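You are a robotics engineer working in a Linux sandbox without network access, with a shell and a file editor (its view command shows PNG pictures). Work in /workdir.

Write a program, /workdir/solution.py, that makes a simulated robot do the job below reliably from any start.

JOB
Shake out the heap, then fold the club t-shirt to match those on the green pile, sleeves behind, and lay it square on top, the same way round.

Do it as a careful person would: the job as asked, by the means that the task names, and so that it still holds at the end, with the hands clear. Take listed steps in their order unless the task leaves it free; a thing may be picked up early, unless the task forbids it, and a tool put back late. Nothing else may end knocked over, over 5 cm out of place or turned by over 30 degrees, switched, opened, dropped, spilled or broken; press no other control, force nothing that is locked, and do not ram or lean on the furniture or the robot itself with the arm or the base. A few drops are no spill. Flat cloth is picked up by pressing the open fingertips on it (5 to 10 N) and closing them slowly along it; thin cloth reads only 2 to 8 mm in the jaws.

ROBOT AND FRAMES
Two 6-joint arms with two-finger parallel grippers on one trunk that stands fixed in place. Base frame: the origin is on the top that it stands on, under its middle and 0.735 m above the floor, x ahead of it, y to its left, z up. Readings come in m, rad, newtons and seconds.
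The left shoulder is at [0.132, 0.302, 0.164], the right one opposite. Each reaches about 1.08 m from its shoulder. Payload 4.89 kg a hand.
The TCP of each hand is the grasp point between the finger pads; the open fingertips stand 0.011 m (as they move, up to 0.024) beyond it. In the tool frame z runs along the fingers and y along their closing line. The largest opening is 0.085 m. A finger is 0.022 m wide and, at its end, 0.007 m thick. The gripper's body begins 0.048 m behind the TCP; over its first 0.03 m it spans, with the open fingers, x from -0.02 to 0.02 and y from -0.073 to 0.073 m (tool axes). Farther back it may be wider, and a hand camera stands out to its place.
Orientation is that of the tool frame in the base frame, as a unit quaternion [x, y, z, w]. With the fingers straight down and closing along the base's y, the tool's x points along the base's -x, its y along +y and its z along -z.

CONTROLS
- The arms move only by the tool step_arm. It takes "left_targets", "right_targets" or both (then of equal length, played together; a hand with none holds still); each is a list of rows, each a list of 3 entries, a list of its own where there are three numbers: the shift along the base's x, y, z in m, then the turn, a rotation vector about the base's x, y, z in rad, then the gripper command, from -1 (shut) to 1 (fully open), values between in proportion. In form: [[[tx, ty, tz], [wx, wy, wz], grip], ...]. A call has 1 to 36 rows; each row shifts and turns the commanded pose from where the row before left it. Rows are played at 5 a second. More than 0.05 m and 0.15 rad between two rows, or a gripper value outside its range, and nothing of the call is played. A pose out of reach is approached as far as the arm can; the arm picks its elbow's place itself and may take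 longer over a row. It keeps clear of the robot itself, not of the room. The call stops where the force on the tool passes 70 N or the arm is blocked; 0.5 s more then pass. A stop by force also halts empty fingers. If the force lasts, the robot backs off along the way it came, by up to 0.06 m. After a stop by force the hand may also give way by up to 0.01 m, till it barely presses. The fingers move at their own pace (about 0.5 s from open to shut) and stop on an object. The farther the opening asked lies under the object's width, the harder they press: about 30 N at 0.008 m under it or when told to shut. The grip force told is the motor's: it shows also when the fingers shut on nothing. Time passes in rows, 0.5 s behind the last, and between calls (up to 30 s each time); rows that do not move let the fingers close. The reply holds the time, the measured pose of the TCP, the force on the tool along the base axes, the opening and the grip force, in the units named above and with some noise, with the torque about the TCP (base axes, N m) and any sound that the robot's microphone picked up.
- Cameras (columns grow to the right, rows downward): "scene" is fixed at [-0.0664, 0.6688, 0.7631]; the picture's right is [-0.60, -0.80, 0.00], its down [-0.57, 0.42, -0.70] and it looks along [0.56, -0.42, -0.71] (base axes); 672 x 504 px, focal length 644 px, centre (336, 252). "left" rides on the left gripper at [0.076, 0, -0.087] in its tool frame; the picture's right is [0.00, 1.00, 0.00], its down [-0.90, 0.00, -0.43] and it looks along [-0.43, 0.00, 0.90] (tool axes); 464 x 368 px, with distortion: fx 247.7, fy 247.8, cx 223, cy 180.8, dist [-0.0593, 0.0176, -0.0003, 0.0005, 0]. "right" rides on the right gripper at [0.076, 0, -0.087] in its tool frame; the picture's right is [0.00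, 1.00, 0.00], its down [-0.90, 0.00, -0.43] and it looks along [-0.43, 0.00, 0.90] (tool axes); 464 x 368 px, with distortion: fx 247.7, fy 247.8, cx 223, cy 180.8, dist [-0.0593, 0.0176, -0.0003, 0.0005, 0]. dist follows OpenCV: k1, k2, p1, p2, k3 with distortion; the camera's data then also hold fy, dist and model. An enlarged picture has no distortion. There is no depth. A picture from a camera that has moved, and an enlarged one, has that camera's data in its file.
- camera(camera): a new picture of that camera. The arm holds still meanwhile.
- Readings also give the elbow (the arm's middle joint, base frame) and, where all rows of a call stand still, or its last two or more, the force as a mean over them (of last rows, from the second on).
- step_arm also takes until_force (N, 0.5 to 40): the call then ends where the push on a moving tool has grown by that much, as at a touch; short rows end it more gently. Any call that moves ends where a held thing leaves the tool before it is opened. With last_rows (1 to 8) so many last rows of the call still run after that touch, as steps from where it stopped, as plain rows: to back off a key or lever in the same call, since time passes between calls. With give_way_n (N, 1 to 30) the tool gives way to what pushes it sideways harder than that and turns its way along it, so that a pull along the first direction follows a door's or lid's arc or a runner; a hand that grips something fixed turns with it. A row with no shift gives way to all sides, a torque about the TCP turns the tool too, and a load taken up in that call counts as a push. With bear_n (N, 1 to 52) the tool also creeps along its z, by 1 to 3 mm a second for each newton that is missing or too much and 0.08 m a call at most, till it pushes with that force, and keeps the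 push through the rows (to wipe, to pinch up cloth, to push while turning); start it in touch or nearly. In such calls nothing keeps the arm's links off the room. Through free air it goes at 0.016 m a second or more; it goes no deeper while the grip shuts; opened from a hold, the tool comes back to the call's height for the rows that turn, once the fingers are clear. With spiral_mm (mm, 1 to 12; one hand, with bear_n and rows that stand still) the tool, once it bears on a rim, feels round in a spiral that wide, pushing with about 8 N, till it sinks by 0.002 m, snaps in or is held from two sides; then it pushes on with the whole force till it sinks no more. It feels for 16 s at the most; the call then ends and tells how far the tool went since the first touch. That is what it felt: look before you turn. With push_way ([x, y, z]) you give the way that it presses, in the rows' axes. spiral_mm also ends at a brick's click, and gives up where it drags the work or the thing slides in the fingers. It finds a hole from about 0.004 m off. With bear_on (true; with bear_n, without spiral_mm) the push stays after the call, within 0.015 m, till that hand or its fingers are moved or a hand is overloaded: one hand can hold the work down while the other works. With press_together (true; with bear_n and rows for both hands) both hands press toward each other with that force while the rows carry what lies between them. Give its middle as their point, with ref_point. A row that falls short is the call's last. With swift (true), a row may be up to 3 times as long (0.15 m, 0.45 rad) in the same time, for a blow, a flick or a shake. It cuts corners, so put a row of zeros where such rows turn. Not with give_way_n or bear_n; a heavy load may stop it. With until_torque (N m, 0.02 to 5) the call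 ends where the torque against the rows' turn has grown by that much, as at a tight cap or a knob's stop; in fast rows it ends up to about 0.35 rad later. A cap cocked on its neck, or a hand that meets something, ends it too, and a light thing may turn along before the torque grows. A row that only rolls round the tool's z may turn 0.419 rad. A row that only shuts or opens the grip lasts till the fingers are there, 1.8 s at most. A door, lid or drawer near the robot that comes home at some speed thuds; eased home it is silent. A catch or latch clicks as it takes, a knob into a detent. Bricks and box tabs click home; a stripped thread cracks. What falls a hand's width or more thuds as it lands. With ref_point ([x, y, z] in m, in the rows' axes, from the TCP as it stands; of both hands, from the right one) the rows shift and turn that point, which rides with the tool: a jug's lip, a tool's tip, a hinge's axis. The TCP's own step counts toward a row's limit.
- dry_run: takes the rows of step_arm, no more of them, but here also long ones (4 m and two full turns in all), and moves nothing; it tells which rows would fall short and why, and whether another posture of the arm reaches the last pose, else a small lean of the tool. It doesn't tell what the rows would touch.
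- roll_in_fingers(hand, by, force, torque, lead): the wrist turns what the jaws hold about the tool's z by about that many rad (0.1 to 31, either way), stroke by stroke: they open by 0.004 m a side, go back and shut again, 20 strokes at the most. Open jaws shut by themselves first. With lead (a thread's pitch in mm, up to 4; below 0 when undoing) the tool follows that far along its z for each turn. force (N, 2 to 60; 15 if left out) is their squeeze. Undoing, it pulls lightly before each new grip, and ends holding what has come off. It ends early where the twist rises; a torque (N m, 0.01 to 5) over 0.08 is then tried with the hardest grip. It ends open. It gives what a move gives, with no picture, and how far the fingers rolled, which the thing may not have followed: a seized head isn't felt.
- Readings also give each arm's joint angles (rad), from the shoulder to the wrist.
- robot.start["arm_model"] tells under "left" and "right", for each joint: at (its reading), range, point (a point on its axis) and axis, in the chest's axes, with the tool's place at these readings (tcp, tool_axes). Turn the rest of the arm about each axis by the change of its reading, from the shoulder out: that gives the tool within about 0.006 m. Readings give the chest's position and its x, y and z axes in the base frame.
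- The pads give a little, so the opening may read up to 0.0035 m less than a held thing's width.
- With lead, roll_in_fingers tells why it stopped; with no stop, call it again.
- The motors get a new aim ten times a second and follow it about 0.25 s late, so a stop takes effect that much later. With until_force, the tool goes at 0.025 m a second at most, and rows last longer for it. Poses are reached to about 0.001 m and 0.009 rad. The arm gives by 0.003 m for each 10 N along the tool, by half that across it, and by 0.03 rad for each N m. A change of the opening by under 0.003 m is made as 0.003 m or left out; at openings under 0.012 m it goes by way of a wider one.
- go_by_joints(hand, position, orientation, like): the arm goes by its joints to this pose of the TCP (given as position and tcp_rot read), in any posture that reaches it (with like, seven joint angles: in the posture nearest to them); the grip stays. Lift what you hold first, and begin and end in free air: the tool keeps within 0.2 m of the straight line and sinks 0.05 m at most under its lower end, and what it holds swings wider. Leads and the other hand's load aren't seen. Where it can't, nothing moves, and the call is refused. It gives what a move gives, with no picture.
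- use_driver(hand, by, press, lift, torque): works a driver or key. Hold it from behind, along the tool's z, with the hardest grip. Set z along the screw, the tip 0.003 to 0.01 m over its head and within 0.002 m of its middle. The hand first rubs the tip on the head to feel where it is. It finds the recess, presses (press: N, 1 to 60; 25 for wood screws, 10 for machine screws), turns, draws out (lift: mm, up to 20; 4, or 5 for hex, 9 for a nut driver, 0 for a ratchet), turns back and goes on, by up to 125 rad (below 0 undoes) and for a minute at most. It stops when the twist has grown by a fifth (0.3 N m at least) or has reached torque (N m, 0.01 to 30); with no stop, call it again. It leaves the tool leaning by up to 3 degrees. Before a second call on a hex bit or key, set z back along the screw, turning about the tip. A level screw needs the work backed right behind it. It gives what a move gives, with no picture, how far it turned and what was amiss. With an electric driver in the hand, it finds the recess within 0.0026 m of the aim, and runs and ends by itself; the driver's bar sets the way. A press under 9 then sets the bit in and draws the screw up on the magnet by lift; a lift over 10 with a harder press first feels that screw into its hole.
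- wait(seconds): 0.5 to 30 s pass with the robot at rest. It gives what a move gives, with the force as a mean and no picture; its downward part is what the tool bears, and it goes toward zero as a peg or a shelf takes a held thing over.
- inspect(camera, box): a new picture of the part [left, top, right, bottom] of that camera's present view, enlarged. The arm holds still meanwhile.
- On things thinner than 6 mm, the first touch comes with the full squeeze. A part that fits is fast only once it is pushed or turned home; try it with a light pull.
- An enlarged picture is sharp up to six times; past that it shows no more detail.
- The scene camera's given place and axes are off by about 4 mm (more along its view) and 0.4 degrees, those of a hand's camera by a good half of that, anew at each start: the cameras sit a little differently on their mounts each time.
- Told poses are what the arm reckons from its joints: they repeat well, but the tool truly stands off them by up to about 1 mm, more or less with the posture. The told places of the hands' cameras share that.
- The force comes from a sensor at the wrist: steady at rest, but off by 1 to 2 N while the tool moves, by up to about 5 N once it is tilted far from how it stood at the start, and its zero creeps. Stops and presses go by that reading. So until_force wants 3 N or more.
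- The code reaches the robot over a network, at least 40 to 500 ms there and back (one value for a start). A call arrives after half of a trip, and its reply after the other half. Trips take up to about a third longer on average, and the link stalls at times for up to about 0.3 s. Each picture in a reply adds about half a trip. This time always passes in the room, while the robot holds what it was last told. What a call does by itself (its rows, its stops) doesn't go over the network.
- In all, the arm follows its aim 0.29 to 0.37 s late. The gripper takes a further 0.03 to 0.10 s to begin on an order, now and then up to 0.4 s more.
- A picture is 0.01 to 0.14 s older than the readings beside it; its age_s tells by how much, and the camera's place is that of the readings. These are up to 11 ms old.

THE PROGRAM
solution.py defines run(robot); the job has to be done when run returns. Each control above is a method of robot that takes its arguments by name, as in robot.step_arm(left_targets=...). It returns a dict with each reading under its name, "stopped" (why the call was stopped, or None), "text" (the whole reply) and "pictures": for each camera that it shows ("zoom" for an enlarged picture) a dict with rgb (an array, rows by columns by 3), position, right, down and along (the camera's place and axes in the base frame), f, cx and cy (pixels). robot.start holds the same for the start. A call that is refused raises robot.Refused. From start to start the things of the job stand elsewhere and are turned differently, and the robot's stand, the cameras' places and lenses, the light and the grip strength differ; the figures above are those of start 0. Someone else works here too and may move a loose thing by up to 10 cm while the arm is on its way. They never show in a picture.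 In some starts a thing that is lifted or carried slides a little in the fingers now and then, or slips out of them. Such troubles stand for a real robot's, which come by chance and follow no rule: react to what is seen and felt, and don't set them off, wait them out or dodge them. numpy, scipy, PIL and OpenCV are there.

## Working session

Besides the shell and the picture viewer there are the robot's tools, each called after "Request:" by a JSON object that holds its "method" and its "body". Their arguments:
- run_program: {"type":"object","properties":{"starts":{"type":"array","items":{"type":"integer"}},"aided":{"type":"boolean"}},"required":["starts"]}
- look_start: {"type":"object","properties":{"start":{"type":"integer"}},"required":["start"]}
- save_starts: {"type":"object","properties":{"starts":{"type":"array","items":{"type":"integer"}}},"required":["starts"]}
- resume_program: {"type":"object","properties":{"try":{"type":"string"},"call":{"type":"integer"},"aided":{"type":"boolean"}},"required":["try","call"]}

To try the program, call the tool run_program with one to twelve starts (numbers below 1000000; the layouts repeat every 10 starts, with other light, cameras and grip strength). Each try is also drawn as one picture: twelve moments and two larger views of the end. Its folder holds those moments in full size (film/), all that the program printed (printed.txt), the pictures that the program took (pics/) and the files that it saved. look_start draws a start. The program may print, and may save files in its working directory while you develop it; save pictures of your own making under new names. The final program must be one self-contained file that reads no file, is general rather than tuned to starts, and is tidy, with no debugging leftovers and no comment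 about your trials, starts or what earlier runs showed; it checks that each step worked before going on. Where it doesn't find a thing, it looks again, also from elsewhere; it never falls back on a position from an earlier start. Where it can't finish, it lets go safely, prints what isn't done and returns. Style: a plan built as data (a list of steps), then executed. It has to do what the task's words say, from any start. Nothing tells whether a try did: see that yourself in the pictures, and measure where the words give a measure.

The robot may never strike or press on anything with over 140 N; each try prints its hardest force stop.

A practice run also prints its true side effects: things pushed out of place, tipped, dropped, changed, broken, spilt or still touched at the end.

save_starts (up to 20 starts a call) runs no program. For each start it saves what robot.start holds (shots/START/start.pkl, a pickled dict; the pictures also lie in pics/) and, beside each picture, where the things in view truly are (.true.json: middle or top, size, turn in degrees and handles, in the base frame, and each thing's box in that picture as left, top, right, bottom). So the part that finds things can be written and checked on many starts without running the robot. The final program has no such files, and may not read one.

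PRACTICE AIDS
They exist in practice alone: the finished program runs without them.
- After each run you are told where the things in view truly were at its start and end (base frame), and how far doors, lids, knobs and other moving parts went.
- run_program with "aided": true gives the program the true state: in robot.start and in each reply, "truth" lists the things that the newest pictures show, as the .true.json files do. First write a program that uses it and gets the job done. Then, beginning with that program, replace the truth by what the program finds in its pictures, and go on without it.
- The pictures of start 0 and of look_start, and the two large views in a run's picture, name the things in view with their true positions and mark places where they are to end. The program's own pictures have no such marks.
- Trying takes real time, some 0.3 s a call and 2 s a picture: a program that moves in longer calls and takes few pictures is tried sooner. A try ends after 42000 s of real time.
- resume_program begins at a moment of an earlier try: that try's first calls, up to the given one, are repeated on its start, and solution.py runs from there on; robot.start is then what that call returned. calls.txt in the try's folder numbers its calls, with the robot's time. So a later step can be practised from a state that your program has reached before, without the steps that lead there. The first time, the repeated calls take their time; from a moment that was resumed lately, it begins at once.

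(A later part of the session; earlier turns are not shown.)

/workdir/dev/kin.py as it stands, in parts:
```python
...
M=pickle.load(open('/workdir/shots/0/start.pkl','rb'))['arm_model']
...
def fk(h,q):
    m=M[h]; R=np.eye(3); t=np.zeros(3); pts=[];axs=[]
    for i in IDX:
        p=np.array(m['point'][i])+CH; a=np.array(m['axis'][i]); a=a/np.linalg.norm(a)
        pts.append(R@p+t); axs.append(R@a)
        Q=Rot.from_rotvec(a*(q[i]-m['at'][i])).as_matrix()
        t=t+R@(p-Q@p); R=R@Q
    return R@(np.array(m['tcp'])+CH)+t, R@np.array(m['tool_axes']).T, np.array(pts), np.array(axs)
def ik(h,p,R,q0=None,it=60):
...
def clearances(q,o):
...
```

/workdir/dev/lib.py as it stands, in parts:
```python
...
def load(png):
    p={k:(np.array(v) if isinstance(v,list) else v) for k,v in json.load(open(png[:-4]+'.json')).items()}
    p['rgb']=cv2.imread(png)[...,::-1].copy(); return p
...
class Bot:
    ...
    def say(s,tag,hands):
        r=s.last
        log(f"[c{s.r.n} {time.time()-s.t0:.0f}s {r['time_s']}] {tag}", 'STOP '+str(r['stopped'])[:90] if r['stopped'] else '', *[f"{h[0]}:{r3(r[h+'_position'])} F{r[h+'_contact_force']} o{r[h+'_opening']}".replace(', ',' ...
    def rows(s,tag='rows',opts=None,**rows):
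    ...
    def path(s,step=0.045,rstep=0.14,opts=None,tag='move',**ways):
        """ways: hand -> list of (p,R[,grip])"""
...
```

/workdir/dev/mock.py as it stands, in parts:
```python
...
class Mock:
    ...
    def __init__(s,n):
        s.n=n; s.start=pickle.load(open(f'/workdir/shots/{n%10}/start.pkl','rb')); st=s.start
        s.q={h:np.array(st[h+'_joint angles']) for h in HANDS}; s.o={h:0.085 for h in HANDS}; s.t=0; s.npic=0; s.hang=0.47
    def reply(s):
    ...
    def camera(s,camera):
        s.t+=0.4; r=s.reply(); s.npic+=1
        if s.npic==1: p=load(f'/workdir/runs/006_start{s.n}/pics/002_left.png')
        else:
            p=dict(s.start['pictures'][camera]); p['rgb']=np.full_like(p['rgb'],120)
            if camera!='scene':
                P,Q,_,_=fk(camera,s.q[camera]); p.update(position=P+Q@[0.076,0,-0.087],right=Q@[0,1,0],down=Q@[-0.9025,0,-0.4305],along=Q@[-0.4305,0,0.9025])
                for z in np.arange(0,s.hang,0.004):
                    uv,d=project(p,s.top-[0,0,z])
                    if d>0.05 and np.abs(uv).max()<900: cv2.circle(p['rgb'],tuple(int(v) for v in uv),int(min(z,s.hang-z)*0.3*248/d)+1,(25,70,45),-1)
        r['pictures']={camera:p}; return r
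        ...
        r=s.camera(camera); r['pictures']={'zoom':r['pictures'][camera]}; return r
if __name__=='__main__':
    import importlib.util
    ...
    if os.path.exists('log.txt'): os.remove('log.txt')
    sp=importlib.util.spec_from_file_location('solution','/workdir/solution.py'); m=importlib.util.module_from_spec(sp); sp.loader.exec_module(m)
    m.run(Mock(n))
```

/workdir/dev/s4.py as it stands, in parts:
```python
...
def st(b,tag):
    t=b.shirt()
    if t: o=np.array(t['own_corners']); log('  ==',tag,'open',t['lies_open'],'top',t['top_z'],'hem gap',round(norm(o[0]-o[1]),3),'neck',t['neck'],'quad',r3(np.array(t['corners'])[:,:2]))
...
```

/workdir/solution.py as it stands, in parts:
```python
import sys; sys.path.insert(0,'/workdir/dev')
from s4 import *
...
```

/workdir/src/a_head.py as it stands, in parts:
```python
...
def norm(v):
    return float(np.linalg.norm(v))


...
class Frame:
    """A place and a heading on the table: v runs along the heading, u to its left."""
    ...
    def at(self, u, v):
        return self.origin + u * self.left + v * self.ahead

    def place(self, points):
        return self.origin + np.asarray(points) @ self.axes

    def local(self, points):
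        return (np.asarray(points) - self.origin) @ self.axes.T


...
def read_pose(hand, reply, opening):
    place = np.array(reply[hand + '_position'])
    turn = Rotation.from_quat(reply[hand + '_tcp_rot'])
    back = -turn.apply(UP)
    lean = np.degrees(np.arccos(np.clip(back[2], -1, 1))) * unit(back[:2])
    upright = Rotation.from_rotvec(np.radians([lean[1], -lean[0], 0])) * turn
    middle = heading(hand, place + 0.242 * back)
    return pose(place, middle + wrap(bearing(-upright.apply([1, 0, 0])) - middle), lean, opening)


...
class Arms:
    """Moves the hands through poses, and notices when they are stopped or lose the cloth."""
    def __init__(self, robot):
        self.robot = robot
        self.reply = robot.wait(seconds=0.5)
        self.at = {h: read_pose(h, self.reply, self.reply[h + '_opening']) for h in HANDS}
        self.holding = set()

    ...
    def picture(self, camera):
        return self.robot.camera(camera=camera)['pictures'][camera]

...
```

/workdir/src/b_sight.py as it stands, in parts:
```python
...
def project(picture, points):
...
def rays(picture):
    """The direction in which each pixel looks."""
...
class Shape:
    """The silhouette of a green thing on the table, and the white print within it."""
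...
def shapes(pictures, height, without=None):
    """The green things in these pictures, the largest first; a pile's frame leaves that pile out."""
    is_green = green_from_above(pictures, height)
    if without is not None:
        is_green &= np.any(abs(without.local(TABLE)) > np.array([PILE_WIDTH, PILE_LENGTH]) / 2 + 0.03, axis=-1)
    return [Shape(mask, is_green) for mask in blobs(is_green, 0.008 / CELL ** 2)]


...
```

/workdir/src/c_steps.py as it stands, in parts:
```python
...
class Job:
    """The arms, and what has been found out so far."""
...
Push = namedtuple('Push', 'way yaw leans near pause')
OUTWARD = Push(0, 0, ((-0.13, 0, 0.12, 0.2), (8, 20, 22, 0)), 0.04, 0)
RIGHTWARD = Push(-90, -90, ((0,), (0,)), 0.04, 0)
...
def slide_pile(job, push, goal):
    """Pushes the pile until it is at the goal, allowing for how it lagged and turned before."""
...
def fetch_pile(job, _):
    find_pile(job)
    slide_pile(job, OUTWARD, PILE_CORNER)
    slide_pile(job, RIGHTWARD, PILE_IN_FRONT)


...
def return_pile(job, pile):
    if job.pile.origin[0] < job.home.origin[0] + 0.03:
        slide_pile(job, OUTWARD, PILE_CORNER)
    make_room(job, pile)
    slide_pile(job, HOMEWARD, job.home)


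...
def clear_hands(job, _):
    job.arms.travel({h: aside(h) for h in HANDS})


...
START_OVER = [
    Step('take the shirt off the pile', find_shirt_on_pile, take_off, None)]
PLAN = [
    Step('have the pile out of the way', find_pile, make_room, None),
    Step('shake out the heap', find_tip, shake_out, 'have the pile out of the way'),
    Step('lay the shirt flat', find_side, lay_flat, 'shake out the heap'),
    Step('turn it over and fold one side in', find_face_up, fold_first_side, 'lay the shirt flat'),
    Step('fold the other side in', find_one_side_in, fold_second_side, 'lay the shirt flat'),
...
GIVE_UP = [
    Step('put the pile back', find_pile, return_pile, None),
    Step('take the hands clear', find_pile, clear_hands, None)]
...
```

```bash
cd /workdir && cat > dev/hook.py <<'EOF'


# ==== DEV HOOK ====
import pickle as _pickle, time as _time, traceback as _tb
_LOG = []
def log(*a):
    if not _LOG: _LOG.append(open('log.txt', 'a'))
    print(*a, file=_LOG[0], flush=True)
def r3(a): return str(np.round(np.asarray(a, float), 3).tolist()).replace(', ', ',').replace('0.', '.')
class _Spy:
    def __init__(s, robot): s.raw, s.n, s.t0, s.truth, s.Refused, s.start, s.pics = robot, 0, _time.time(), None, robot.Refused, robot.start, []
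    def __getattr__(s, k):
        def g(**kw):
            r = getattr(s.raw, k)(**kw); s.n += 1; s.truth = r.get('truth') or s.truth
            if k == 'camera': s.pics.append(r['pictures'][kw['camera']])
            if k == 'step_arm':
                hs = [h for h in HANDS if h + '_targets' in kw]
                log(f"[c{s.n} {_time.time()-s.t0:.0f}s {r['time_s']}] {len(kw[hs[0]+'_targets'])}r", *[o for o in kw if 'targets' not in o], 'STOP ' + r['stopped'][11:75] if r['stopped'] else '',
                    *[f"{h[0]}:{r3(r[h+'_position'])}{np.round(read_pose(h, r, 0)[3:6]).astype(int).tolist()} F{r3(r[h+'_contact_force'])} o{r[h+'_opening']}".replace(', ', ',') for h in hs])
            return r
        return g
    def tell(s, tag):
        for t in s.truth or []:
            if 'club' in t['name']: log('    T', tag, *[r3(t[k]) for k in ('own_corners', 'neck', 'lies_open', 'top_z') if t.get(k) is not None])
        P = [(r3(t['centre']), t['yaw']) for t in s.truth or [] if 'folded' in t['name']]
        if P and ('pile' in tag or 'around' in tag or 'stacked' in tag): log('    P', tag, *P)
_SPY = []
def _show(v):
    if isinstance(v, Frame): return f'F({r3(v.origin)},{v.angle:.1f})'
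    if isinstance(v, Shape): return f'S({r3(v.centre)},{v.area:.3f},w{len(v.white)*.04:.0f})'
    if isinstance(v, (tuple, list)): return '(' + ' '.join(map(_show, v)) + ')'
    if isinstance(v, (np.ndarray, float)): return r3(v)
    return str(v)
def _traced(f, save=False):
    def g(*a, **k):
        try: v = f(*a, **k)
        except (Setback, Mishap) as e:
            log('  !!', f.__name__, type(e).__name__, e); raise
        if save:
            _pickle.dump((_SPY[0].pics[-(4 if save == 'top' and a[0].arms.at['left'][1] > 0.3 else 2 if save == 'top' else 1):], _SPY[0].truth), open(f'{save}_{_SPY[0].n:03d}.pkl', 'wb'))
        log('  =', f.__name__, f'c{_SPY[0].n}', '' if v is None else _show(v), _show(a[0].pile) if f.__name__ == 'find_pile' else ''); _SPY[0].tell(f.__name__)
        return v
    g.__name__ = f.__name__
    return g
see_shirt, see_around = _traced(see_shirt, 'top'), _traced(see_around, 'pile')
take_lowest, draw_taut, pinch, open_sleeves, find_pile, stand_back, shake_and_lay, fold_over = map(_traced, (take_lowest, draw_taut, pinch, open_sleeves, find_pile, stand_back, shake_and_lay, fold_over))
_box = Shape.box
def _b(self, angle):
    v = _box(self, angle); log('    box', _show(v), f'fill {self.area/v[1]/v[2]:.2f}'); return v
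Shape.box = _b
for _L in (START_OVER, PLAN, GIVE_UP):
    _L[:] = [s._replace(find=_traced(s.find), do=_traced(s.do)) for s in _L]
_print = print
def print(*a, **k):
    _print(*a, **k)
    if 'file' not in k: log('>>>', *a)
_run = run
def run(robot):
    global PLAN
    _SPY.append(_Spy(robot))
    try:
        if globals().get('DEV'): DEV(_SPY[0])
        else: _run(_SPY[0])
    except Exception: _print(_tb.format_exc()); log(_tb.format_exc())
    _print('real', round(_time.time() - _SPY[0].t0), 'calls', _SPY[0].n)
EOF
cat > dev/build.sh <<'EOF'
#!/bin/bash
# build.sh            -> final form in solution.py
# build.sh dev [code] -> with the logging hook (and extra code)
cd /workdir; cat src/a_head.py src/b_sight.py src/c_steps.py > src/main.py
if [ "$1" = dev ]; then cat src/main.py dev/hook.py > solution.py; echo "$2" >> solution.py; else cp src/main.py solution.py; fi
python3 -m py_compile solution.py && wc -l solution.py
EOF
chmod +x dev/build.sh
cat > dev/mock2.py <<'EOF'
"""mock2.py START DIAG MIRROR [FAILCALL]: kinematic mock with rendered pictures"""
import sys,os,pickle,glob,copy,numpy as np,cv2,importlib.util
sys.path.insert(0,'/workdir/dev')
from kin import *
from lib import load
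from scipy import ndimage
HANDS=('left','right')
def module():
    sp=importlib.util.spec_from_file_location('solution','/workdir/solution.py'); m=importlib.util.module_from_spec(sp); sp.loader.exec_module(m); return m
def picture_map(m,P,h=0.003,near=None):
    S=m.shapes(P,h); s=S[0] if near is None else min(S,key=lambda s:m.norm(s.centre-near))
    im=np.zeros(s.mask.shape,'u1'); im[s.mask]=1; c=np.round((s.white-m.CORNER)/m.CELL).astype(int); im[c[:,0],c[:,1]]=2; return im
def moved(m,im,a,b):
    src=(a.place(b.local(m.TABLE))-m.CORNER)/m.CELL
    return cv2.remap(im,src[...,1].astype('f4'),src[...,0].astype('f4'),cv2.INTER_NEAREST)
def mirror(m,im):
    src=(m.TABLE*[1,-1]-m.CORNER)/m.CELL
    return cv2.remap(im,src[...,1].astype('f4'),src[...,0].astype('f4'),cv2.INTER_NEAREST)
class Mock:
    class Refused(Exception): pass
    def __init__(s,m,n):
        s.m=m; s.start=st=pickle.load(open(f'/workdir/shots/{n%10}/start.pkl','rb'))
        s.q={h:np.array(st[h+'_joint angles']) for h in HANDS}; s.o={h:0.085 for h in HANDS}; s.t=0; s.hang=0.47; s.rays=None; s.calls=0; s.probe=None; s.tag=''
    def reply(s):
        r={'stopped':None,'text':'','time_s':round(s.t,1),'pictures':{}}
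        for h in HANDS:
            P,Q,pts,_=fk(h,s.q[h]); r.update({h+'_position':P.tolist(),h+'_tcp_rot':Rot.from_matrix(Q).as_quat().tolist(),h+'_contact_force':[0,0,0],h+'_opening':round(s.o[h],4)})
        H=[np.array(r[h+'_position']) for h in HANDS if s.o[h]<0.02]; s.top=max(H,key=lambda p:p[2]) if H else None
        return r
    def step_arm(s,left_targets=None,right_targets=None,**o):
        k=3 if o.get('swift') else 1
        T={h:v for h,v in (('left',left_targets),('right',right_targets)) if v}
        assert len({len(v) for v in T.values()})==1
        cur={h:(lambda r:[r[0],Rot.from_matrix(r[1])])(fk(h,s.q[h])) for h in T}; worst={h:[0,0] for h in T}; near={}
        rows=next(iter(T.values())); assert 1<=len(rows)<=36
        for i in range(len(rows)):
            for h in T:
                t,w,g=T[h][i]
                assert np.linalg.norm(t)<=0.05*k+1e-9 and -1<=g<=1,(t,g)
                assert np.linalg.norm(w)<=0.15*k+1e-9,w
                cur[h]=[cur[h][0]+t,Rot.from_rotvec(w)*cur[h][1]]; q,e=ik(h,*cur[h],s.q[h]); worst[h]=[max(worst[h][0],e),max(worst[h][1],np.abs(q-s.q[h]).max())]; s.q[h]=q; s.o[h]=max(0.004,(g+1)/2*0.085)
            for n,v in clearances(s.q,s.o).items():
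                if v<(0.005 if 'window' in n else 0.012 if 'table' in n else 0.025): near[n]=min(near.get(n,1),round(float(v),3))
        r=s.reply(); where=' '.join(f"{h[0]}:{s.m.r3(r[h+'_position'])}" for h in T)
        for h in T:
            if worst[h][0]>0.003 or worst[h][1]>0.4*k: sys.stdout.write(f'MOCK {s.tag} {h} err %.3f jump %.2f {where}\n'%tuple(worst[h]))
        if near: sys.stdout.write(f'MOCK {s.tag} near {near} {where}\n')
        s.t+=0.2*len(rows)+0.8; s.calls+=1; r['time_s']=round(s.t,1); return r
    def wait(s,seconds): s.t+=seconds+0.3; return s.reply()
    def camera(s,camera):
        m=s.m; s.t+=0.4; r=s.reply(); p=dict(s.start['pictures'][camera]); p['rgb']=np.full_like(p['rgb'],120)
        P,Q,_,_=fk(camera,s.q[camera]); p.update(position=P+Q@[0.076,0,-0.087],right=Q@[0,1,0],down=Q@[-0.9025,0,-0.4305],along=Q@[-0.4305,0,0.9025])
        if s.top is not None:
            for z in np.arange(0,s.hang,0.004):
                x=s.top-[0,0,z]; u,v=m.project(p,x); d=(x-p['position'])@p['along']
                if d>0.05: cv2.circle(p['rgb'],(int(u),int(v)),int(min(z,s.hang-z)*0.3*248/d)+1,(25,70,45),-1)
        else:
            w=m.rays(p); job=s.job[0]
            pile=m.Frame(job.pile.origin+[0.004,-0.002],job.pile.angle+1.5) if job.pushed else s.pile
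            for im,h in ((s.shirt,0.005),(moved(m,s.pile_map,s.pile0,pile),0.045 if job.stacked else 0.025)):
                c=((p['position']+w*((h-p['position'][2])/np.minimum(w[...,2],-1e-3))[...,None])[...,:2]-m.CORNER)/m.CELL
                k=cv2.remap(im,c[...,1].astype('f4'),c[...,0].astype('f4'),cv2.INTER_NEAREST); p['rgb'][k==1]=(25,70,45); p['rgb'][k==2]=230
            v,u=np.indices(p['rgb'].shape[:2]); p['rgb'][(v>220)&(abs(u-p['cx'])>85)|(v>340)]=30
        r['pictures']={camera:p}; return r
def setup(n,diag,flip):
    m=module(); r=Mock(m,n); R='/workdir/runs/'
    top=lambda g:picture_map(m,pickle.load(open(sorted(glob.glob(R+g))[0],'rb'))[0]); M=(lambda im:mirror(m,im)) if flip else (lambda im:im)
    p,T=pickle.load(open(sorted(glob.glob(R+'022*/pile_*.pkl'))[0],'rb')); r.pile0=m.Frame((0.057,0.632),2); r.pile_map=picture_map(m,[p],0.025,r.pile0.origin)
    T=[t for t in pickle.load(open(R+f'006_start{n}/truth.pkl','rb')) if isinstance(t,dict) and 'folded' in t.get('name','')] if 0 else None
    r.pile=m.Frame(*[((0.057,0.632),2),((0.007,0.676),20),((0.11,0.66),12),((0.007,0.635),-1),((0.11,0.632),20)][n%5])
    r.shirt=picture_map(m,[load(R+f'006_start{n}/pics/002_left.png')],0.01,np.array([0.3,0.45]))
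    half=top('014_start0/top_*half.pkl'); hf=m.Frame((0.2,-0.118),-97)
    after=dict(shake_out=[top(f'011_start{d}/top_*diag.pkl') for d in diag],lay_flat=[M(top('011_start0/top_036*')),M(top('011_start0/top_049*'))],fold_first_side=[M(top('014_start0/top_*near.pkl'))],
      fold_second_side=[M(top('014_start0/top_*far.pkl'))],fold_in_half=[M(half)],set_aside=[moved(m,half,hf,m.Frame(m.FREE_SPOT,2))],lay_on_pile=[half*0])
    r.job=[]
    def wrap(f):
        def g(job,x):
            r.tag=f.__name__; r.hang=0.47; f(job,x); L=after.get(f.__name__); r.tag+='+'
            if L: r.shirt=L.pop(0) if len(L)>1 else L[0]
        return g
    m.PLAN[:]=[s._replace(do=wrap(s.do)) for s in m.PLAN]
    J=m.Job.__init__
    def init(self,robot): J(self,robot); r.job.append(self)
    m.Job.__init__=init
    H=m.hand_over
    def ho(*a): H(*a); r.hang=0.54
    m.hand_over=ho
    return m,r
if __name__=='__main__':
    n,diag,flip=int(sys.argv[1]),sys.argv[2],int(sys.argv[3]); os.makedirs(f'/tmp/mock{n}',exist_ok=True); os.chdir(f'/tmp/mock{n}')
    if os.path.exists('log.txt'): os.remove('log.txt')
    m,r=setup(n,diag,flip); m.run(r); print('sim time',r.t)
EOF
dev/build.sh dev && ls runs/014_start0/*.pkl && (time python3 dev/mock2.py 0 0 0) 2>&1 | cut -c1-250
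```

```text
1178 solution.py
runs/014_start0/pile_034.pkl
runs/014_start0/top_010_near.pkl
runs/014_start0/top_017_far.pkl
runs/014_start0/top_025_half.pkl
runs/014_start0/top_032_turned.pkl
MOCK shake_out near {'left.cam-shoulder': 0.022} l:[-.075,.21,.04] r:[.314,-.222,.04]
MOCK shake_out+ near {'left.elbow-window': -0.004} l:[.413,.17,.385] r:[.413,-.17,.385]
MOCK lay_flat near {'left.elbow-window': -0.002} l:[-.051,.17,.029] r:[.265,.232,.029]
MOCK lay_flat near {'left.elbow-window': -0.002} l:[.33,.161,.58] r:[.33,-.161,.58]
MOCK lay_flat near {'right.elbow-windowshelf': 0.001} l:[.118,.165,.035] r:[-.045,-.185,.035]
MOCK lay_flat near {'left.elbow-window': -0.002} l:[.102,.185,.155] r:[-.07,-.186,.155]
MOCK lay_flat+ near {'left.elbow-window': 0.001, 'right.elbow-windowshelf': -0.002, 'right.elbow-window': 0.002} l:[.413,.17,.385] r:[.413,-.17,.385]
Cannot turn it over and fold one side in yet: the shirt does not lie flat.
MOCK lay_flat near {'right.elbow-windowshelf': 0.001} l:[.118,.165,.035] r:[-.043,-.181,.035]
MOCK lay_flat near {'left.elbow-window': -0.002} l:[.102,.185,.155] r:[-.068,-.181,.155]
MOCK lay_flat+ near {'left.elbow-window': 0.0, 'right.elbow-windowshelf': -0.002, 'right.elbow-window': 0.002} l:[.413,.17,.385] r:[.413,-.17,.385]
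MOCK fold_first_side near {'right.elbow-windowshelf': -0.001, 'right.elbow-window': 0.004} l:[.201,.15,.039] r:[.2,-.219,.039]
MOCK fold_second_side near {'right.elbow-window': 0.0} l:[.267,.134,.152] r:[.134,-.21,.152]
MOCK fold_in_half near {'L.box-R.cam': 0.025} l:[.332,.124,.031] r:[.184,.152,.033]
The shirt lies folded on the pile.
real 16 calls 133
sim time 321.99999999999994

real	0m17.230s
user	0m16.905s
sys	0m0.496s
```

```bash
cd /workdir && sed -i "s/0.005 if 'window' in n/-0.008 if 'window' in n/" dev/mock2.py && for a in "1 3 1" "2 5 1" "3 1 0" "4 40 1" "5 8 0" "6 0 0" "7 0 1" "8 3 0" "9 5 0"; do (python3 dev/mock2.py $a > "/tmp/mk_$a.txt" 2>&1) & if (( $(jobs -r | wc -l) >= 2 )); then wait -n; fi; done; wait; for f in /tmp/mk_*.txt; do echo "== $f"; cut -c1-220 "$f"; done
```

```text
== /tmp/mk_1 3 1.txt
MOCK shake_out near {'left.cam-shoulder': 0.022} l:[-.075,.21,.04] r:[.314,-.222,.04]
Cannot turn it over and fold one side in yet: the shirt does not lie flat.
MOCK fold_in_half near {'L.cam-R.box': 0.025} l:[.184,-.152,.033] r:[.332,-.124,.031]
The shirt lies folded on the pile.
real 16 calls 133
sim time 317.8
== /tmp/mk_2 5 1.txt
MOCK shake_out near {'left.cam-shoulder': 0.022} l:[-.075,.21,.04] r:[.314,-.222,.04]
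Cannot turn it over and fold one side in yet: the shirt does not lie flat.
MOCK fold_in_half near {'L.cam-R.box': 0.025} l:[.184,-.152,.033] r:[.332,-.124,.031]
The shirt lies folded on the pile.
real 16 calls 133
sim time 319.40000000000003
== /tmp/mk_3 1 0.txt
MOCK shake_out near {'left.cam-shoulder': 0.022} l:[-.075,.21,.04] r:[.314,-.222,.04]
Cannot turn it over and fold one side in yet: the shirt does not lie flat.
MOCK fold_in_half near {'L.box-R.cam': 0.025} l:[.332,.124,.031] r:[.184,.152,.033]
MOCK return_pile near {'left.w2-shoulder': 0.019, 'left.w2-upper': 0.014} l:[.138,.625,.015]
MOCK return_pile near {'left.w2-upper': 0.022} l:[.158,.624,.135]
The shirt lies folded on the pile.
real 16 calls 133
sim time 315.8
== /tmp/mk_4 40 1.txt
MOCK shake_out near {'left.cam-shoulder': 0.022} l:[-.075,.21,.04] r:[.314,-.222,.04]
Cannot lay the shirt flat yet: no side of the shirt lies open.
MOCK shake_out near {'left.cam-shoulder': 0.022} l:[-.075,.21,.04] r:[.314,-.222,.04]
Cannot turn it over and fold one side in yet: the shirt does not lie flat.
MOCK fold_in_half near {'L.cam-R.box': 0.025} l:[.184,-.152,.033] r:[.332,-.124,.031]
MOCK fetch_pile left err 0.030 jump 0.42 l:[-.021,.6,.084]
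MOCK fetch_pile near {'left.knuckle-shoulder': 0.025} l:[-.021,.6,.084]
MOCK fetch_pile left err 0.030 jump 0.18 l:[-.021,.6,.022]
MOCK fetch_pile near {'left.box-shoulder': 0.018, 'left.w2-upper': 0.019} l:[-.021,.6,.022]
MOCK fetch_pile left err 0.030 jump 0.13 l:[.202,.705,.011]
MOCK fetch_pile near {'left.w2-shoulder': 0.016, 'left.w2-upper': 0.007, 'left.box-shoulder': 0.014} l:[.202,.705,.011]
The shirt lies folded on the pile.
real 19 calls 157
sim time 373.39999999999975
== /tmp/mk_5 8 0.txt
MOCK shake_out near {'left.cam-shoulder': 0.022} l:[-.075,.21,.04] r:[.314,-.222,.04]
Cannot turn it over and fold one side in yet: the shirt does not lie flat.
MOCK fold_in_half near {'L.box-R.cam': 0.025} l:[.332,.124,.031] r:[.184,.152,.033]
The shirt lies folded on the pile.
real 16 calls 133
sim time 318.99999999999994
== /tmp/mk_6 0 0.txt
MOCK shake_out near {'left.cam-shoulder': 0.022} l:[-.075,.21,.04] r:[.314,-.222,.04]
Cannot turn it over and fold one side in yet: the shirt does not lie flat.
MOCK fold_in_half near {'L.box-R.cam': 0.025} l:[.332,.124,.031] r:[.184,.152,.033]
The shirt lies folded on the pile.
real 16 calls 133
sim time 322.0
== /tmp/mk_7 0 1.txt
MOCK shake_out near {'left.cam-shoulder': 0.022} l:[-.075,.21,.04] r:[.314,-.222,.04]
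Cannot turn it over and fold one side in yet: the shirt does not lie flat.
MOCK fold_in_half near {'L.cam-R.box': 0.025} l:[.184,-.152,.033] r:[.332,-.124,.031]
The shirt lies folded on the pile.
real 16 calls 133
sim time 318.0
== /tmp/mk_8 3 0.txt
MOCK shake_out near {'left.cam-shoulder': 0.022} l:[-.075,.21,.04] r:[.314,-.222,.04]
Cannot turn it over and fold one side in yet: the shirt does not lie flat.
MOCK fold_in_half near {'L.box-R.cam': 0.025} l:[.332,.124,.031] r:[.184,.152,.033]
MOCK return_pile near {'left.w2-shoulder': 0.019, 'left.w2-upper': 0.014} l:[.138,.625,.015]
MOCK return_pile near {'left.w2-upper': 0.022} l:[.158,.624,.135]
The shirt lies folded on the pile.
real 16 calls 133
sim time 315.8
== /tmp/mk_9 5 0.txt
MOCK shake_out near {'left.cam-shoulder': 0.022} l:[-.075,.21,.04] r:[.314,-.222,.04]
Cannot turn it over and fold one side in yet: the shirt does not lie flat.
MOCK fold_in_half near {'L.box-R.cam': 0.025} l:[.332,.124,.031] r:[.184,.152,.033]
MOCK fetch_pile left err 0.031 jump 0.42 l:[-.021,.6,.084]
MOCK fetch_pile near {'left.knuckle-shoulder': 0.024, 'left.box-shoulder': 0.025} l:[-.021,.6,.084]
MOCK fetch_pile left err 0.031 jump 0.18 l:[-.021,.6,.022]
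MOCK fetch_pile near {'left.box-shoulder': 0.018, 'left.w2-upper': 0.019} l:[-.021,.6,.022]
MOCK fetch_pile left err 0.031 jump 0.13 l:[.202,.705,.011]
MOCK fetch_pile near {'left.w2-shoulder': 0.016, 'left.w2-upper': 0.007, 'left.box-shoulder': 0.013} l:[.202,.705,.011]
The shirt lies folded on the pile.
real 17 calls 133
sim time 321.20000000000005
```

```bash
cd /workdir && python3 - <<'EOF'
import pickle,glob
for n in range(12):
    t=pickle.load(open(f'runs/006_start{n}/truth.pkl','rb'))
    def walk(x):
        if isinstance(x,dict):
            if 'name' in x: yield x
            else:
                for v in x.values(): yield from walk(v)
        elif isinstance(x,(list,tuple)):
            for v in x: yield from walk(v)
    print(n,sorted({(tuple(x['centre']),x['yaw']-90) for x in walk(t) if 'folded' in x['name']},key=lambda a:-a[0][2]))
EOF
```

```text
0 [((0.057, 0.632, 0.031), 2.0), ((0.049, 0.627, 0.01), -1.0)]
1 [((0.007, 0.645, 0.031), 19.0), ((-0.002, 0.632, 0.01), 16.0)]
2 [((0.014, 0.645, 0.031), 14.0), ((0.004, 0.632, 0.01), 11.0)]
3 [((0.061, 0.662, 0.031), -1.0), ((0.052, 0.66, 0.01), -4.0)]
4 [((0.056, 0.651, 0.031), 1.0), ((0.047, 0.647, 0.01), -1.0)]
5 [((0.015, 0.676, 0.031), 1.0), ((0.007, 0.672, 0.01), -2.0)]
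6 [((0.11, 0.658, 0.031), 2.0), ((0.101, 0.653, 0.01), -1.0)]
7 [((0.012, 0.671, 0.031), 4.0), ((0.001, 0.664, 0.01), 1.0)]
8 [((0.016, 0.643, 0.031), 20.0), ((0.007, 0.631, 0.01), 17.0)]
9 [((0.077, 0.65, 0.031), 3.0), ((0.067, 0.644, 0.01), 1.0)]
10 [((0.057, 0.632, 0.031), 2.0), ((0.049, 0.627, 0.01), -1.0)]
11 [((0.007, 0.645, 0.031), 19.0), ((-0.002, 0.632, 0.01), 16.0)]
```

```bash
cd /workdir && python3 - <<'EOF'
p='dev/mock2.py'; s=open(p).read()
s=s.replace("[((0.057,0.632),2),((0.007,0.676),20),((0.11,0.66),12),((0.007,0.635),-1),((0.11,0.632),20)][n%5]","[((0.057,0.632),2),((0.007,0.645),19),((0.014,0.645),14),((0.061,0.662),-1),((0.056,0.651),1),((0.015,0.676),1),((0.11,0.658),2),((0.012,0.671),4),((0.016,0.643),20),((0.077,0.65),3)][n%10]")
open(p,'w').write(s)
EOF
cat > /tmp/mp.py <<'EOF'
import sys,os; sys.path.insert(0,'/workdir/dev')
import mock2,numpy as np
os.makedirs('/tmp/mockp',exist_ok=True); os.chdir('/tmp/mockp')
worst={}
C=mock2.clearances
def cl(q,o):
    v=C(q,o)
    for k,x in v.items():
        if k.startswith('left') and 'table' not in k: worst[k]=min(worst.get(k,1),x)
    return v
mock2.clearances=cl
for n in range(10):
    m,r=mock2.setup(n,'0',0); m._SPY.append(m._Spy(r)); job=m.Job(m._SPY[0]); r.shirt=r.shirt*0; worst.clear()
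    m.fetch_pile(job,None); a=sorted((round(float(v),3),k) for k,v in worst.items())[:3]; worst.clear(); m.return_pile(job,None); m.clear_hands(job,None)
    print(n,a,sorted((round(float(v),3),k) for k,v in worst.items())[:3],m._show(job.pile),m._show(job.home))
EOF
python3 /tmp/mp.py | cut -c1-300
```

```text
0 [(0.029, 'left.w2-upper'), (0.034, 'left.cam-fore'), (0.037, 'left.w2-shoulder')] [(0.034, 'left.cam-fore'), (0.047, 'left.w2-upper'), (0.053, 'left.w2-shoulder')] F([.059,.622],0.0) F([.059,.628],0.4)
1 [(0.02, 'left.cam-window'), (0.027, 'left.w2-upper'), (0.034, 'left.cam-fore')] [(0.034, 'left.cam-fore'), (0.048, 'left.w2-upper'), (0.054, 'left.w2-shoulder')] F([.013,.635],16.9) F([.011,.642],16.9)
2 [(0.022, 'left.cam-window'), (0.029, 'left.w2-upper'), (0.034, 'left.cam-fore')] [(0.034, 'left.cam-fore'), (0.048, 'left.w2-upper'), (0.054, 'left.w2-shoulder')] F([.019,.634],12.5) F([.017,.641],12.1)
3 [(0.034, 'left.cam-fore'), (0.037, 'left.w2-upper'), (0.045, 'left.w2-shoulder')] [(0.034, 'left.cam-fore'), (0.047, 'left.w2-upper'), (0.053, 'left.w2-shoulder')] F([.063,.652],-3.1) F([.063,.658],-2.9)
4 [(0.034, 'left.cam-fore'), (0.034, 'left.w2-upper'), (0.041, 'left.w2-shoulder')] [(0.034, 'left.cam-fore'), (0.047, 'left.w2-upper'), (0.053, 'left.w2-shoulder')] F([.058,.641],-0.9) F([.058,.647],-0.8)
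5 [(0.019, 'left.cam-window'), (0.034, 'left.cam-fore'), (0.039, 'left.w2-upper')] [(0.034, 'left.cam-fore'), (0.048, 'left.w2-upper'), (0.054, 'left.w2-shoulder')] F([.017,.665],-1.3) F([.017,.672],-1.1)
6 [(0.033, 'left.w2-upper'), (0.034, 'left.cam-fore'), (0.041, 'left.w2-shoulder')] [(0.035, 'left.cam-fore'), (0.048, 'left.w2-upper'), (0.053, 'left.w2-shoulder')] F([.113,.647],-0.3) F([.112,.654],0.4)
7 [(0.016, 'left.cam-window'), (0.034, 'left.cam-fore'), (0.037, 'left.w2-upper')] [(0.034, 'left.cam-fore'), (0.048, 'left.w2-upper'), (0.054, 'left.w2-shoulder')] F([.015,.661],2.3) F([.015,.667],2.2)
MOCK  left err 0.006 jump 0.32 l:[-.126,.607,.083]
MOCK  left err 0.006 jump 0.16 l:[-.126,.607,.021]
MOCK  left err 0.006 jump 0.12 l:[.202,.705,.011]
8 [(0.025, 'left.w2-upper'), (0.031, 'left.cam-window'), (0.033, 'left.w2-shoulder')] [(0.034, 'left.cam-fore'), (0.048, 'left.w2-upper'), (0.054, 'left.w2-shoulder')] F([.022,.633],18.2) F([.02,.64],18.1)
9 [(0.032, 'left.w2-upper'), (0.034, 'left.cam-fore'), (0.039, 'left.w2-shoulder')] [(0.034, 'left.cam-fore'), (0.047, 'left.w2-upper'), (0.053, 'left.w2-shoulder')] F([.08,.64],1.4) F([.08,.646],1.3)
```

```bash
cd /workdir && python3 - <<'EOF'
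import sys; sys.path.insert(0,'dev')
from kin import *
print(M['left']['range'], M['left']['at'])
EOF
cat > /tmp/mp2.py <<'EOF'
import sys,os; sys.path.insert(0,'/workdir/dev')
import mock2,numpy as np
os.makedirs('/tmp/mockp',exist_ok=True); os.chdir('/tmp/mockp')
worst={}; Q=[]
C=mock2.clearances
def cl(q,o):
    v=C(q,o); Q.append(q['left'].copy())
    for k,x in v.items():
        if k.startswith('left') and 'table' not in k: worst[k]=min(worst.get(k,1),x)
    return v
mock2.clearances=cl
for n in (0,1,7,8,6):
  for yaw in (0,180):
    m,r=mock2.setup(n,'0',0); m._SPY.append(m._Spy(r)); job=m.Job(m._SPY[0]); r.shirt=r.shirt*0
    m.OUTWARD=m.OUTWARD._replace(yaw=yaw)
    m.find_pile(job); worst.clear(); Q.clear(); m.slide_pile(job,m.OUTWARD,m.PILE_CORNER)
    print(n,yaw,sorted((round(float(v),3),k) for k,v in worst.items())[:4],np.round(np.min(Q,0),2),np.round(np.max(Q,0),2))
EOF
python3 /tmp/mp2.py | cut -c1-300
```

```text
[[-2.96706, 2.96706], [-1.65806, 1.95477], [0.0, 0.0], [0.03491, 2.86234], [-1.15192, 4.76475], [-2.96706, 2.96706], [-3.05433, 3.05433]] [-0.55013, -0.19251, 0.0, 1.8106, 1.61827, 1.57045, -0.5503]
0 0 [(0.029, 'left.w2-upper'), (0.037, 'left.w2-shoulder'), (0.05, 'left.cam-fore'), (0.055, 'left.cam-window')] [-2.79 -0.76  0.    1.3   1.14  1.3  -2.79] [-0.73  0.32  0.    2.76  2.6   2.04 -0.64]
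0 180 [(0.029, 'left.w2-upper'), (0.034, 'left.cam-fore'), (0.037, 'left.w2-shoulder'), (0.051, 'left.cam-shoulder')] [-2.79 -0.76  0.    1.3   1.14  1.3  -1.03] [-0.73  0.32  0.    2.76  2.6   2.1   1.65]
1 0 [(0.02, 'left.cam-window'), (0.027, 'left.w2-upper'), (0.035, 'left.w2-shoulder'), (0.045, 'left.cam-fore')] [-2.96 -0.85  0.    1.3   1.14  1.27 -2.67] [-0.73  0.32  0.    2.76  2.6   2.07 -0.64]
1 180 [(0.027, 'left.w2-upper'), (0.033, 'left.cam-fore'), (0.035, 'left.w2-shoulder'), (0.054, 'left.cam-shoulder')] [-2.96 -0.85  0.    1.3   1.14  1.27 -1.02] [-0.73  0.32  0.    2.76  2.6   2.1   1.65]
7 0 [(0.016, 'left.cam-window'), (0.037, 'left.w2-upper'), (0.045, 'left.w2-shoulder'), (0.047, 'left.cam-fore')] [-2.72 -0.67  0.    1.3   1.14  1.28 -2.69] [-0.73  0.32  0.    2.73  2.6   2.06 -0.64]
7 180 [(0.034, 'left.cam-fore'), (0.037, 'left.w2-upper'), (0.045, 'left.w2-shoulder'), (0.054, 'left.box-window')] [-2.72 -0.68  0.    1.3   1.14  1.28 -1.03] [-0.73  0.32  0.    2.73  2.6   2.1   1.65]
MOCK  left err 0.006 jump 0.32 l:[-.126,.607,.083]
MOCK  left err 0.006 jump 0.16 l:[-.126,.607,.021]
MOCK  left err 0.006 jump 0.12 l:[.202,.705,.011]
8 0 [(0.025, 'left.w2-upper'), (0.031, 'left.cam-window'), (0.033, 'left.w2-shoulder'), (0.045, 'left.cam-fore')] [-2.97 -0.88  0.    1.3   1.14  1.28 -2.67] [-0.73  0.32  0.    2.77  2.6   2.06 -0.64]
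MOCK  left err 0.006 jump 0.14 l:[-.126,.607,.083]
MOCK  left err 0.006 jump 0.16 l:[-.126,.607,.021]
MOCK  left err 0.006 jump 0.12 l:[.202,.705,.011]
8 180 [(0.025, 'left.w2-upper'), (0.033, 'left.cam-fore'), (0.033, 'left.w2-shoulder'), (0.048, 'left.cam-shoulder')] [-2.97 -0.87  0.    1.3   1.14  1.28 -1.02] [-0.73  0.32  0.    2.77  2.6   2.1   1.65]
6 0 [(0.033, 'left.w2-upper'), (0.041, 'left.w2-shoulder'), (0.05, 'left.cam-fore'), (0.063, 'left.hand-fore')] [-2.65 -0.7   0.    1.3   1.14  1.29 -2.66] [-0.73  0.32  0.    2.74  2.6   2.03 -0.64]
6 180 [(0.033, 'left.w2-upper'), (0.034, 'left.cam-fore'), (0.041, 'left.w2-shoulder'), (0.06, 'left.hand-fore')] [-2.65 -0.7   0.    1.3   1.14  1.29 -1.02] [-0.73  0.32  0.    2.74  2.6   2.1   1.65]
```

```bash
cd /workdir && sed -i 's/((-0.13, 0, 0.12, 0.2), (8, 20, 22, 0))/((-0.13, -0.04, 0.12, 0.2), (0, 20, 22, 0))/' src/c_steps.py && dev/build.sh dev && sed -i 's/for yaw in (0,180)/for yaw in (0,)/; s/for n in (0,1,7,8,6)/for n in (0,1,2,7,8)/' /tmp/mp2.py && python3 /tmp/mp2.py | cut -c1-300
cat > /tmp/msb.py <<'EOF'
# stand_back from every call of a mock run
import sys,os,copy; sys.path.insert(0,'/workdir/dev')
import mock2,numpy as np
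os.makedirs('/tmp/mocks',exist_ok=True); os.chdir('/tmp/mocks')
m,r=mock2.setup(int(sys.argv[1]),sys.argv[2],int(sys.argv[3]))
play=m.Arms.play; busy=[0]
def p(self,rows,**o):
    v=play(self,rows,**o)
    if not busy[0] and any(self.at[h][6]<0.08 or self.at[h][2]<0.2 for h in m.HANDS):
        busy[0]=1; keep=(copy.deepcopy(r.q),dict(r.o),r.t,r.tag,dict(self.at),set(self.holding),self.reply)
        r.tag='SB:'+r.tag+str(r.calls)
        try: m.stand_back(self)
        except Exception as e: sys.stdout.write(f'{r.tag} {e!r}\n')
        r.q,r.o,r.t,r.tag,self.at,self.holding,self.reply=keep; r.reply(); busy[0]=0
    return v
m.Arms.play=p; m.run(r)
EOF
python3 /tmp/msb.py 1 0 0 | grep -v "^MOCK [a-z]" | cut -c1-220
```

```text
1178 solution.py
0 0 [(0.029, 'left.w2-upper'), (0.037, 'left.w2-shoulder'), (0.049, 'left.cam-fore'), (0.057, 'left.cam-window')] [-2.78 -0.75  0.    1.3   1.14  1.3  -2.78] [-0.73  0.32  0.    2.76  2.6   2.05 -0.64]
1 0 [(0.027, 'left.w2-upper'), (0.033, 'left.cam-window'), (0.035, 'left.w2-shoulder'), (0.043, 'left.cam-fore')] [-2.9  -0.84  0.    1.3   1.14  1.27 -2.63] [-0.73  0.32  0.    2.76  2.6   2.08 -0.64]
2 0 [(0.029, 'left.w2-upper'), (0.034, 'left.cam-window'), (0.036, 'left.w2-shoulder'), (0.044, 'left.cam-fore')] [-2.85 -0.8   0.    1.3   1.14  1.27 -2.64] [-0.73  0.32  0.    2.76  2.6   2.08 -0.64]
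7 0 [(0.029, 'left.cam-window'), (0.037, 'left.w2-upper'), (0.045, 'left.cam-fore'), (0.045, 'left.w2-shoulder')] [-2.67 -0.66  0.    1.3   1.14  1.28 -2.63] [-0.73  0.32  0.    2.73  2.6   2.08 -0.64]
8 0 [(0.025, 'left.w2-upper'), (0.033, 'left.w2-shoulder'), (0.039, 'left.cam-window'), (0.043, 'left.cam-fore')] [-2.93 -0.86  0.    1.3   1.14  1.28 -2.62] [-0.73  0.32  0.    2.77  2.6   2.07 -0.64]
MOCK SB:shake_out10 left err 0.878 jump 2.15 l:[.23,.501,.155] r:[.413,-.42,.385]
MOCK SB:shake_out10 near {'left.hand-fore': -0.062, 'left.knuckle-fore': -0.063, 'left.cam-fore': -0.025, 'left.box-fore': -0.043, 'left.knuckle-upper': -0.027, 'left.cam-base': -0.014, 'left.cam-shoulder': -0.027, 'left
MOCK SB:shake_out10 left err 0.837 jump 0.43 l:[.239,.459,.437] r:[.413,-.42,.385]
MOCK SB:shake_out10 near {'left.w2-shoulder': -0.013, 'left.w2-upper': -0.007, 'left.hand-base': 0.013, 'left.hand-shoulder': -0.025, 'left.hand-upper': -0.059, 'left.hand-fore': 0.001, 'left.knuckle-upper': -0.054, 'lef
SB:shake_out10 Mishap('a hand did not reach its place')
MOCK SB:shake_out15 left err 0.878 jump 2.15 l:[.228,.502,.152] r:[.413,-.42,.385]
MOCK SB:shake_out15 near {'left.hand-fore': -0.067, 'left.knuckle-fore': -0.06, 'left.cam-fore': -0.027, 'left.box-fore': -0.044, 'left.hand-upper': -0.019, 'left.knuckle-upper': -0.017, 'left.cam-base': -0.012, 'left.ca
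MOCK SB:shake_out15 left err 0.798 jump 0.48 l:[.239,.461,.438] r:[.413,-.42,.385]
MOCK SB:shake_out15 near {'left.w2-shoulder': -0.012, 'left.w2-upper': -0.005, 'left.hand-base': 0.01, 'left.hand-shoulder': -0.03, 'left.hand-upper': -0.057, 'left.hand-fore': -0.011, 'left.knuckle-upper': -0.052, 'left
SB:shake_out15 Mishap('a hand did not reach its place')
MOCK SB:shake_out20 left err 0.878 jump 2.15 l:[.219,.496,.145] r:[.413,-.42,.385]
MOCK SB:shake_out20 near {'left.hand-fore': -0.056, 'left.knuckle-fore': -0.06, 'left.cam-fore': -0.026, 'left.box-fore': -0.023, 'left.knuckle-upper': -0.018, 'left.cam-base': -0.022, 'left.cam-shoulder': -0.032, 'left.
MOCK SB:shake_out20 left err 0.823 jump 0.44 l:[.231,.495,.426] r:[.413,-.42,.385]
MOCK SB:shake_out20 near {'left.w2-shoulder': -0.011, 'left.hand-base': 0.013, 'left.hand-shoulder': -0.029, 'left.hand-upper': -0.059, 'left.knuckle-upper': -0.059, 'left.cam-base': -0.021, 'left.cam-shoulder': -0.056, 
SB:shake_out20 Mishap('a hand did not reach its place')
MOCK SB:shake_out43 left err 0.878 jump 2.15 l:[.239,.484,.151] r:[.413,-.42,.385]
MOCK SB:shake_out43 near {'left.hand-fore': -0.058, 'left.knuckle-fore': -0.057, 'left.cam-fore': -0.033, 'left.box-fore': -0.039, 'left.hand-upper': -0.046, 'left.knuckle-upper': -0.042, 'left.cam-base': -0.015, 'left.c
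MOCK SB:shake_out43 left err 0.806 jump 0.49 l:[.235,.473,.436] r:[.413,-.42,.385]
MOCK SB:shake_out43 near {'left.w2-shoulder': -0.025, 'left.w2-upper': -0.016, 'left.hand-base': 0.01, 'left.hand-shoulder': -0.033, 'left.hand-upper': -0.06, 'left.hand-fore': -0.001, 'left.knuckle-upper': -0.054, 'left
SB:shake_out43 Mishap('a hand did not reach its place')
MOCK SB:shake_out48 left err 0.878 jump 2.15 l:[.242,.475,.151] r:[.413,-.42,.385]
MOCK SB:shake_out48 near {'left.hand-fore': -0.05, 'left.knuckle-fore': -0.063, 'left.cam-fore': -0.02, 'left.box-fore': -0.028, 'left.cam-base': -0.012, 'left.cam-shoulder': -0.025, 'left.w2-shoulder': -0.024, 'left.w2-
MOCK SB:shake_out48 left err 0.839 jump 0.40 l:[.242,.448,.435] r:[.413,-.42,.385]
MOCK SB:shake_out48 near {'left.w2-shoulder': -0.026, 'left.w2-upper': -0.017, 'left.hand-base': 0.009, 'left.hand-shoulder': -0.034, 'left.hand-upper': -0.061, 'left.knuckle-upper': -0.048, 'left.cam-base': -0.017, 'lef
SB:shake_out48 Mishap('a hand did not reach its place')
MOCK SB:lay_flat96 left err 0.878 jump 2.15 l:[.243,.476,.151] r:[.413,-.42,.385]
MOCK SB:lay_flat96 near {'left.hand-fore': -0.061, 'left.knuckle-fore': -0.064, 'left.cam-fore': -0.014, 'left.box-fore': -0.036, 'left.knuckle-upper': -0.025, 'left.cam-base': -0.017, 'left.cam-shoulder': -0.024, 'left.
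MOCK SB:lay_flat96 left err 0.825 jump 0.39 l:[.244,.432,.441] r:[.413,-.42,.385]
MOCK SB:lay_flat96 near {'left.w2-shoulder': -0.022, 'left.w2-upper': -0.012, 'left.hand-base': 0.009, 'left.hand-shoulder': -0.034, 'left.hand-upper': -0.056, 'left.knuckle-upper': -0.051, 'left.cam-base': -0.017, 'left
SB:lay_flat96 Mishap('a hand did not reach its place')
Cannot turn it over and fold one side in yet: the shirt does not lie flat.
MOCK SB:lay_flat132 left err 0.878 jump 2.15 l:[.227,.445,.148] r:[.413,-.42,.385]
MOCK SB:lay_flat132 near {'left.hand-fore': -0.07, 'left.knuckle-fore': -0.063, 'left.cam-fore': -0.024, 'left.box-fore': -0.041, 'left.hand-upper': -0.051, 'left.knuckle-upper': -0.048, 'left.cam-base': -0.025, 'left.ca
MOCK SB:lay_flat132 left err 0.802 jump 0.43 l:[.24,.463,.44] r:[.413,-.42,.385]
MOCK SB:lay_flat132 near {'left.w2-shoulder': -0.011, 'left.hand-base': 0.011, 'left.hand-shoulder': -0.023, 'left.hand-upper': -0.043, 'left.knuckle-upper': -0.05, 'left.cam-base': -0.026, 'left.cam-shoulder': -0.058, '
SB:lay_flat132 Mishap('a hand did not reach its place')
MOCK SB:fold_first_side156 left err 0.878 jump 2.15 l:[.231,.497,.149] r:[.413,-.42,.385]
MOCK SB:fold_first_side156 near {'left.hand-fore': -0.062, 'left.knuckle-fore': -0.064, 'left.cam-fore': -0.024, 'left.box-fore': -0.044, 'left.knuckle-upper': -0.041, 'left.cam-base': -0.012, 'left.cam-shoulder': -0.035
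MOCK SB:fold_first_side156 left err 0.788 jump 0.47 l:[.235,.467,.415] r:[.413,-.42,.385]
MOCK SB:fold_first_side156 near {'left.w2-shoulder': -0.011, 'left.w2-upper': -0.004, 'left.hand-base': 0.012, 'left.hand-shoulder': -0.028, 'left.hand-upper': -0.054, 'left.hand-fore': -0.002, 'left.knuckle-upper': -0.0
SB:fold_first_side156 Mishap('a hand did not reach its place')
MOCK SB:fold_first_side161 left err 0.878 jump 2.15 l:[.231,.474,.147] r:[.413,-.42,.385]
MOCK SB:fold_first_side161 near {'left.hand-fore': -0.051, 'left.knuckle-fore': -0.059, 'left.cam-fore': -0.01, 'left.box-fore': -0.026, 'left.knuckle-upper': -0.041, 'left.cam-base': -0.014, 'left.cam-shoulder': -0.046,
MOCK SB:fold_first_side161 left err 0.814 jump 0.40 l:[.234,.476,.437] r:[.413,-.42,.385]
MOCK SB:fold_first_side161 near {'left.w2-shoulder': -0.011, 'left.w2-upper': -0.005, 'left.hand-base': 0.011, 'left.hand-shoulder': -0.028, 'left.hand-upper': -0.054, 'left.knuckle-upper': -0.045, 'left.cam-base': -0.02
SB:fold_first_side161 Mishap('a hand did not reach its place')
MOCK SB:fold_in_half189 near {'L.upper-R.w2': 0.018, 'L.upper-R.hand': 0.017, 'L.elbow-R.w2': 0.01, 'L.elbow-R.hand': 0.001} l:[.405,.11,.28] r:[.111,.166,.28]
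MOCK SB:fold_in_half189 near {'L.elbow-R.hand': 0.019} l:[.413,.17,.385] r:[.413,-.17,.385]
MOCK SB:fold_in_half192 near {'L.elbow-R.w2': 0.02, 'L.elbow-R.hand': 0.012} l:[.402,.09,.28] r:[.107,.146,.28]
MOCK SB:fold_in_half195 left err 0.004 jump 0.12 l:[.418,.179,.28] r:[.124,.235,.28]
MOCK SB:fold_in_half195 near {'L.upper-R.box': -0.024, 'L.upper-R.w2': -0.021, 'L.upper-R.hand': -0.022, 'L.elbow-R.hand': -0.024, 'L.upper-R.knuckle': 0.02, 'L.elbow-R.w2': -0.011} l:[.418,.179,.28] r:[.124,.235,.28]
MOCK SB:fold_in_half195 near {'L.upper-R.w2': 0.002, 'L.upper-R.hand': 0.002, 'L.upper-R.box': -0.004, 'L.elbow-R.w2': 0.004, 'L.elbow-R.hand': -0.006} l:[.413,.17,.385] r:[.413,-.17,.385]
MOCK SB:lay_on_pile264 left err 0.878 jump 2.15 l:[.242,.47,.158] r:[.413,-.42,.385]
MOCK SB:lay_on_pile264 near {'left.hand-fore': -0.055, 'left.knuckle-fore': -0.057, 'left.cam-fore': -0.025, 'left.box-fore': -0.033, 'left.knuckle-upper': -0.033, 'left.cam-base': -0.015, 'left.cam-shoulder': -0.035, 'l
MOCK SB:lay_on_pile264 left err 0.835 jump 0.43 l:[.227,.498,.42] r:[.413,-.42,.385]
MOCK SB:lay_on_pile264 near {'left.w2-shoulder': -0.018, 'left.w2-upper': -0.008, 'left.hand-base': 0.01, 'left.hand-shoulder': -0.032, 'left.hand-upper': -0.051, 'left.knuckle-upper': -0.063, 'left.cam-base': -0.025, 'l
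SB:lay_on_pile264 Mishap('a hand did not reach its place')
The shirt lies folded on the pile.
real 48 calls 349
```

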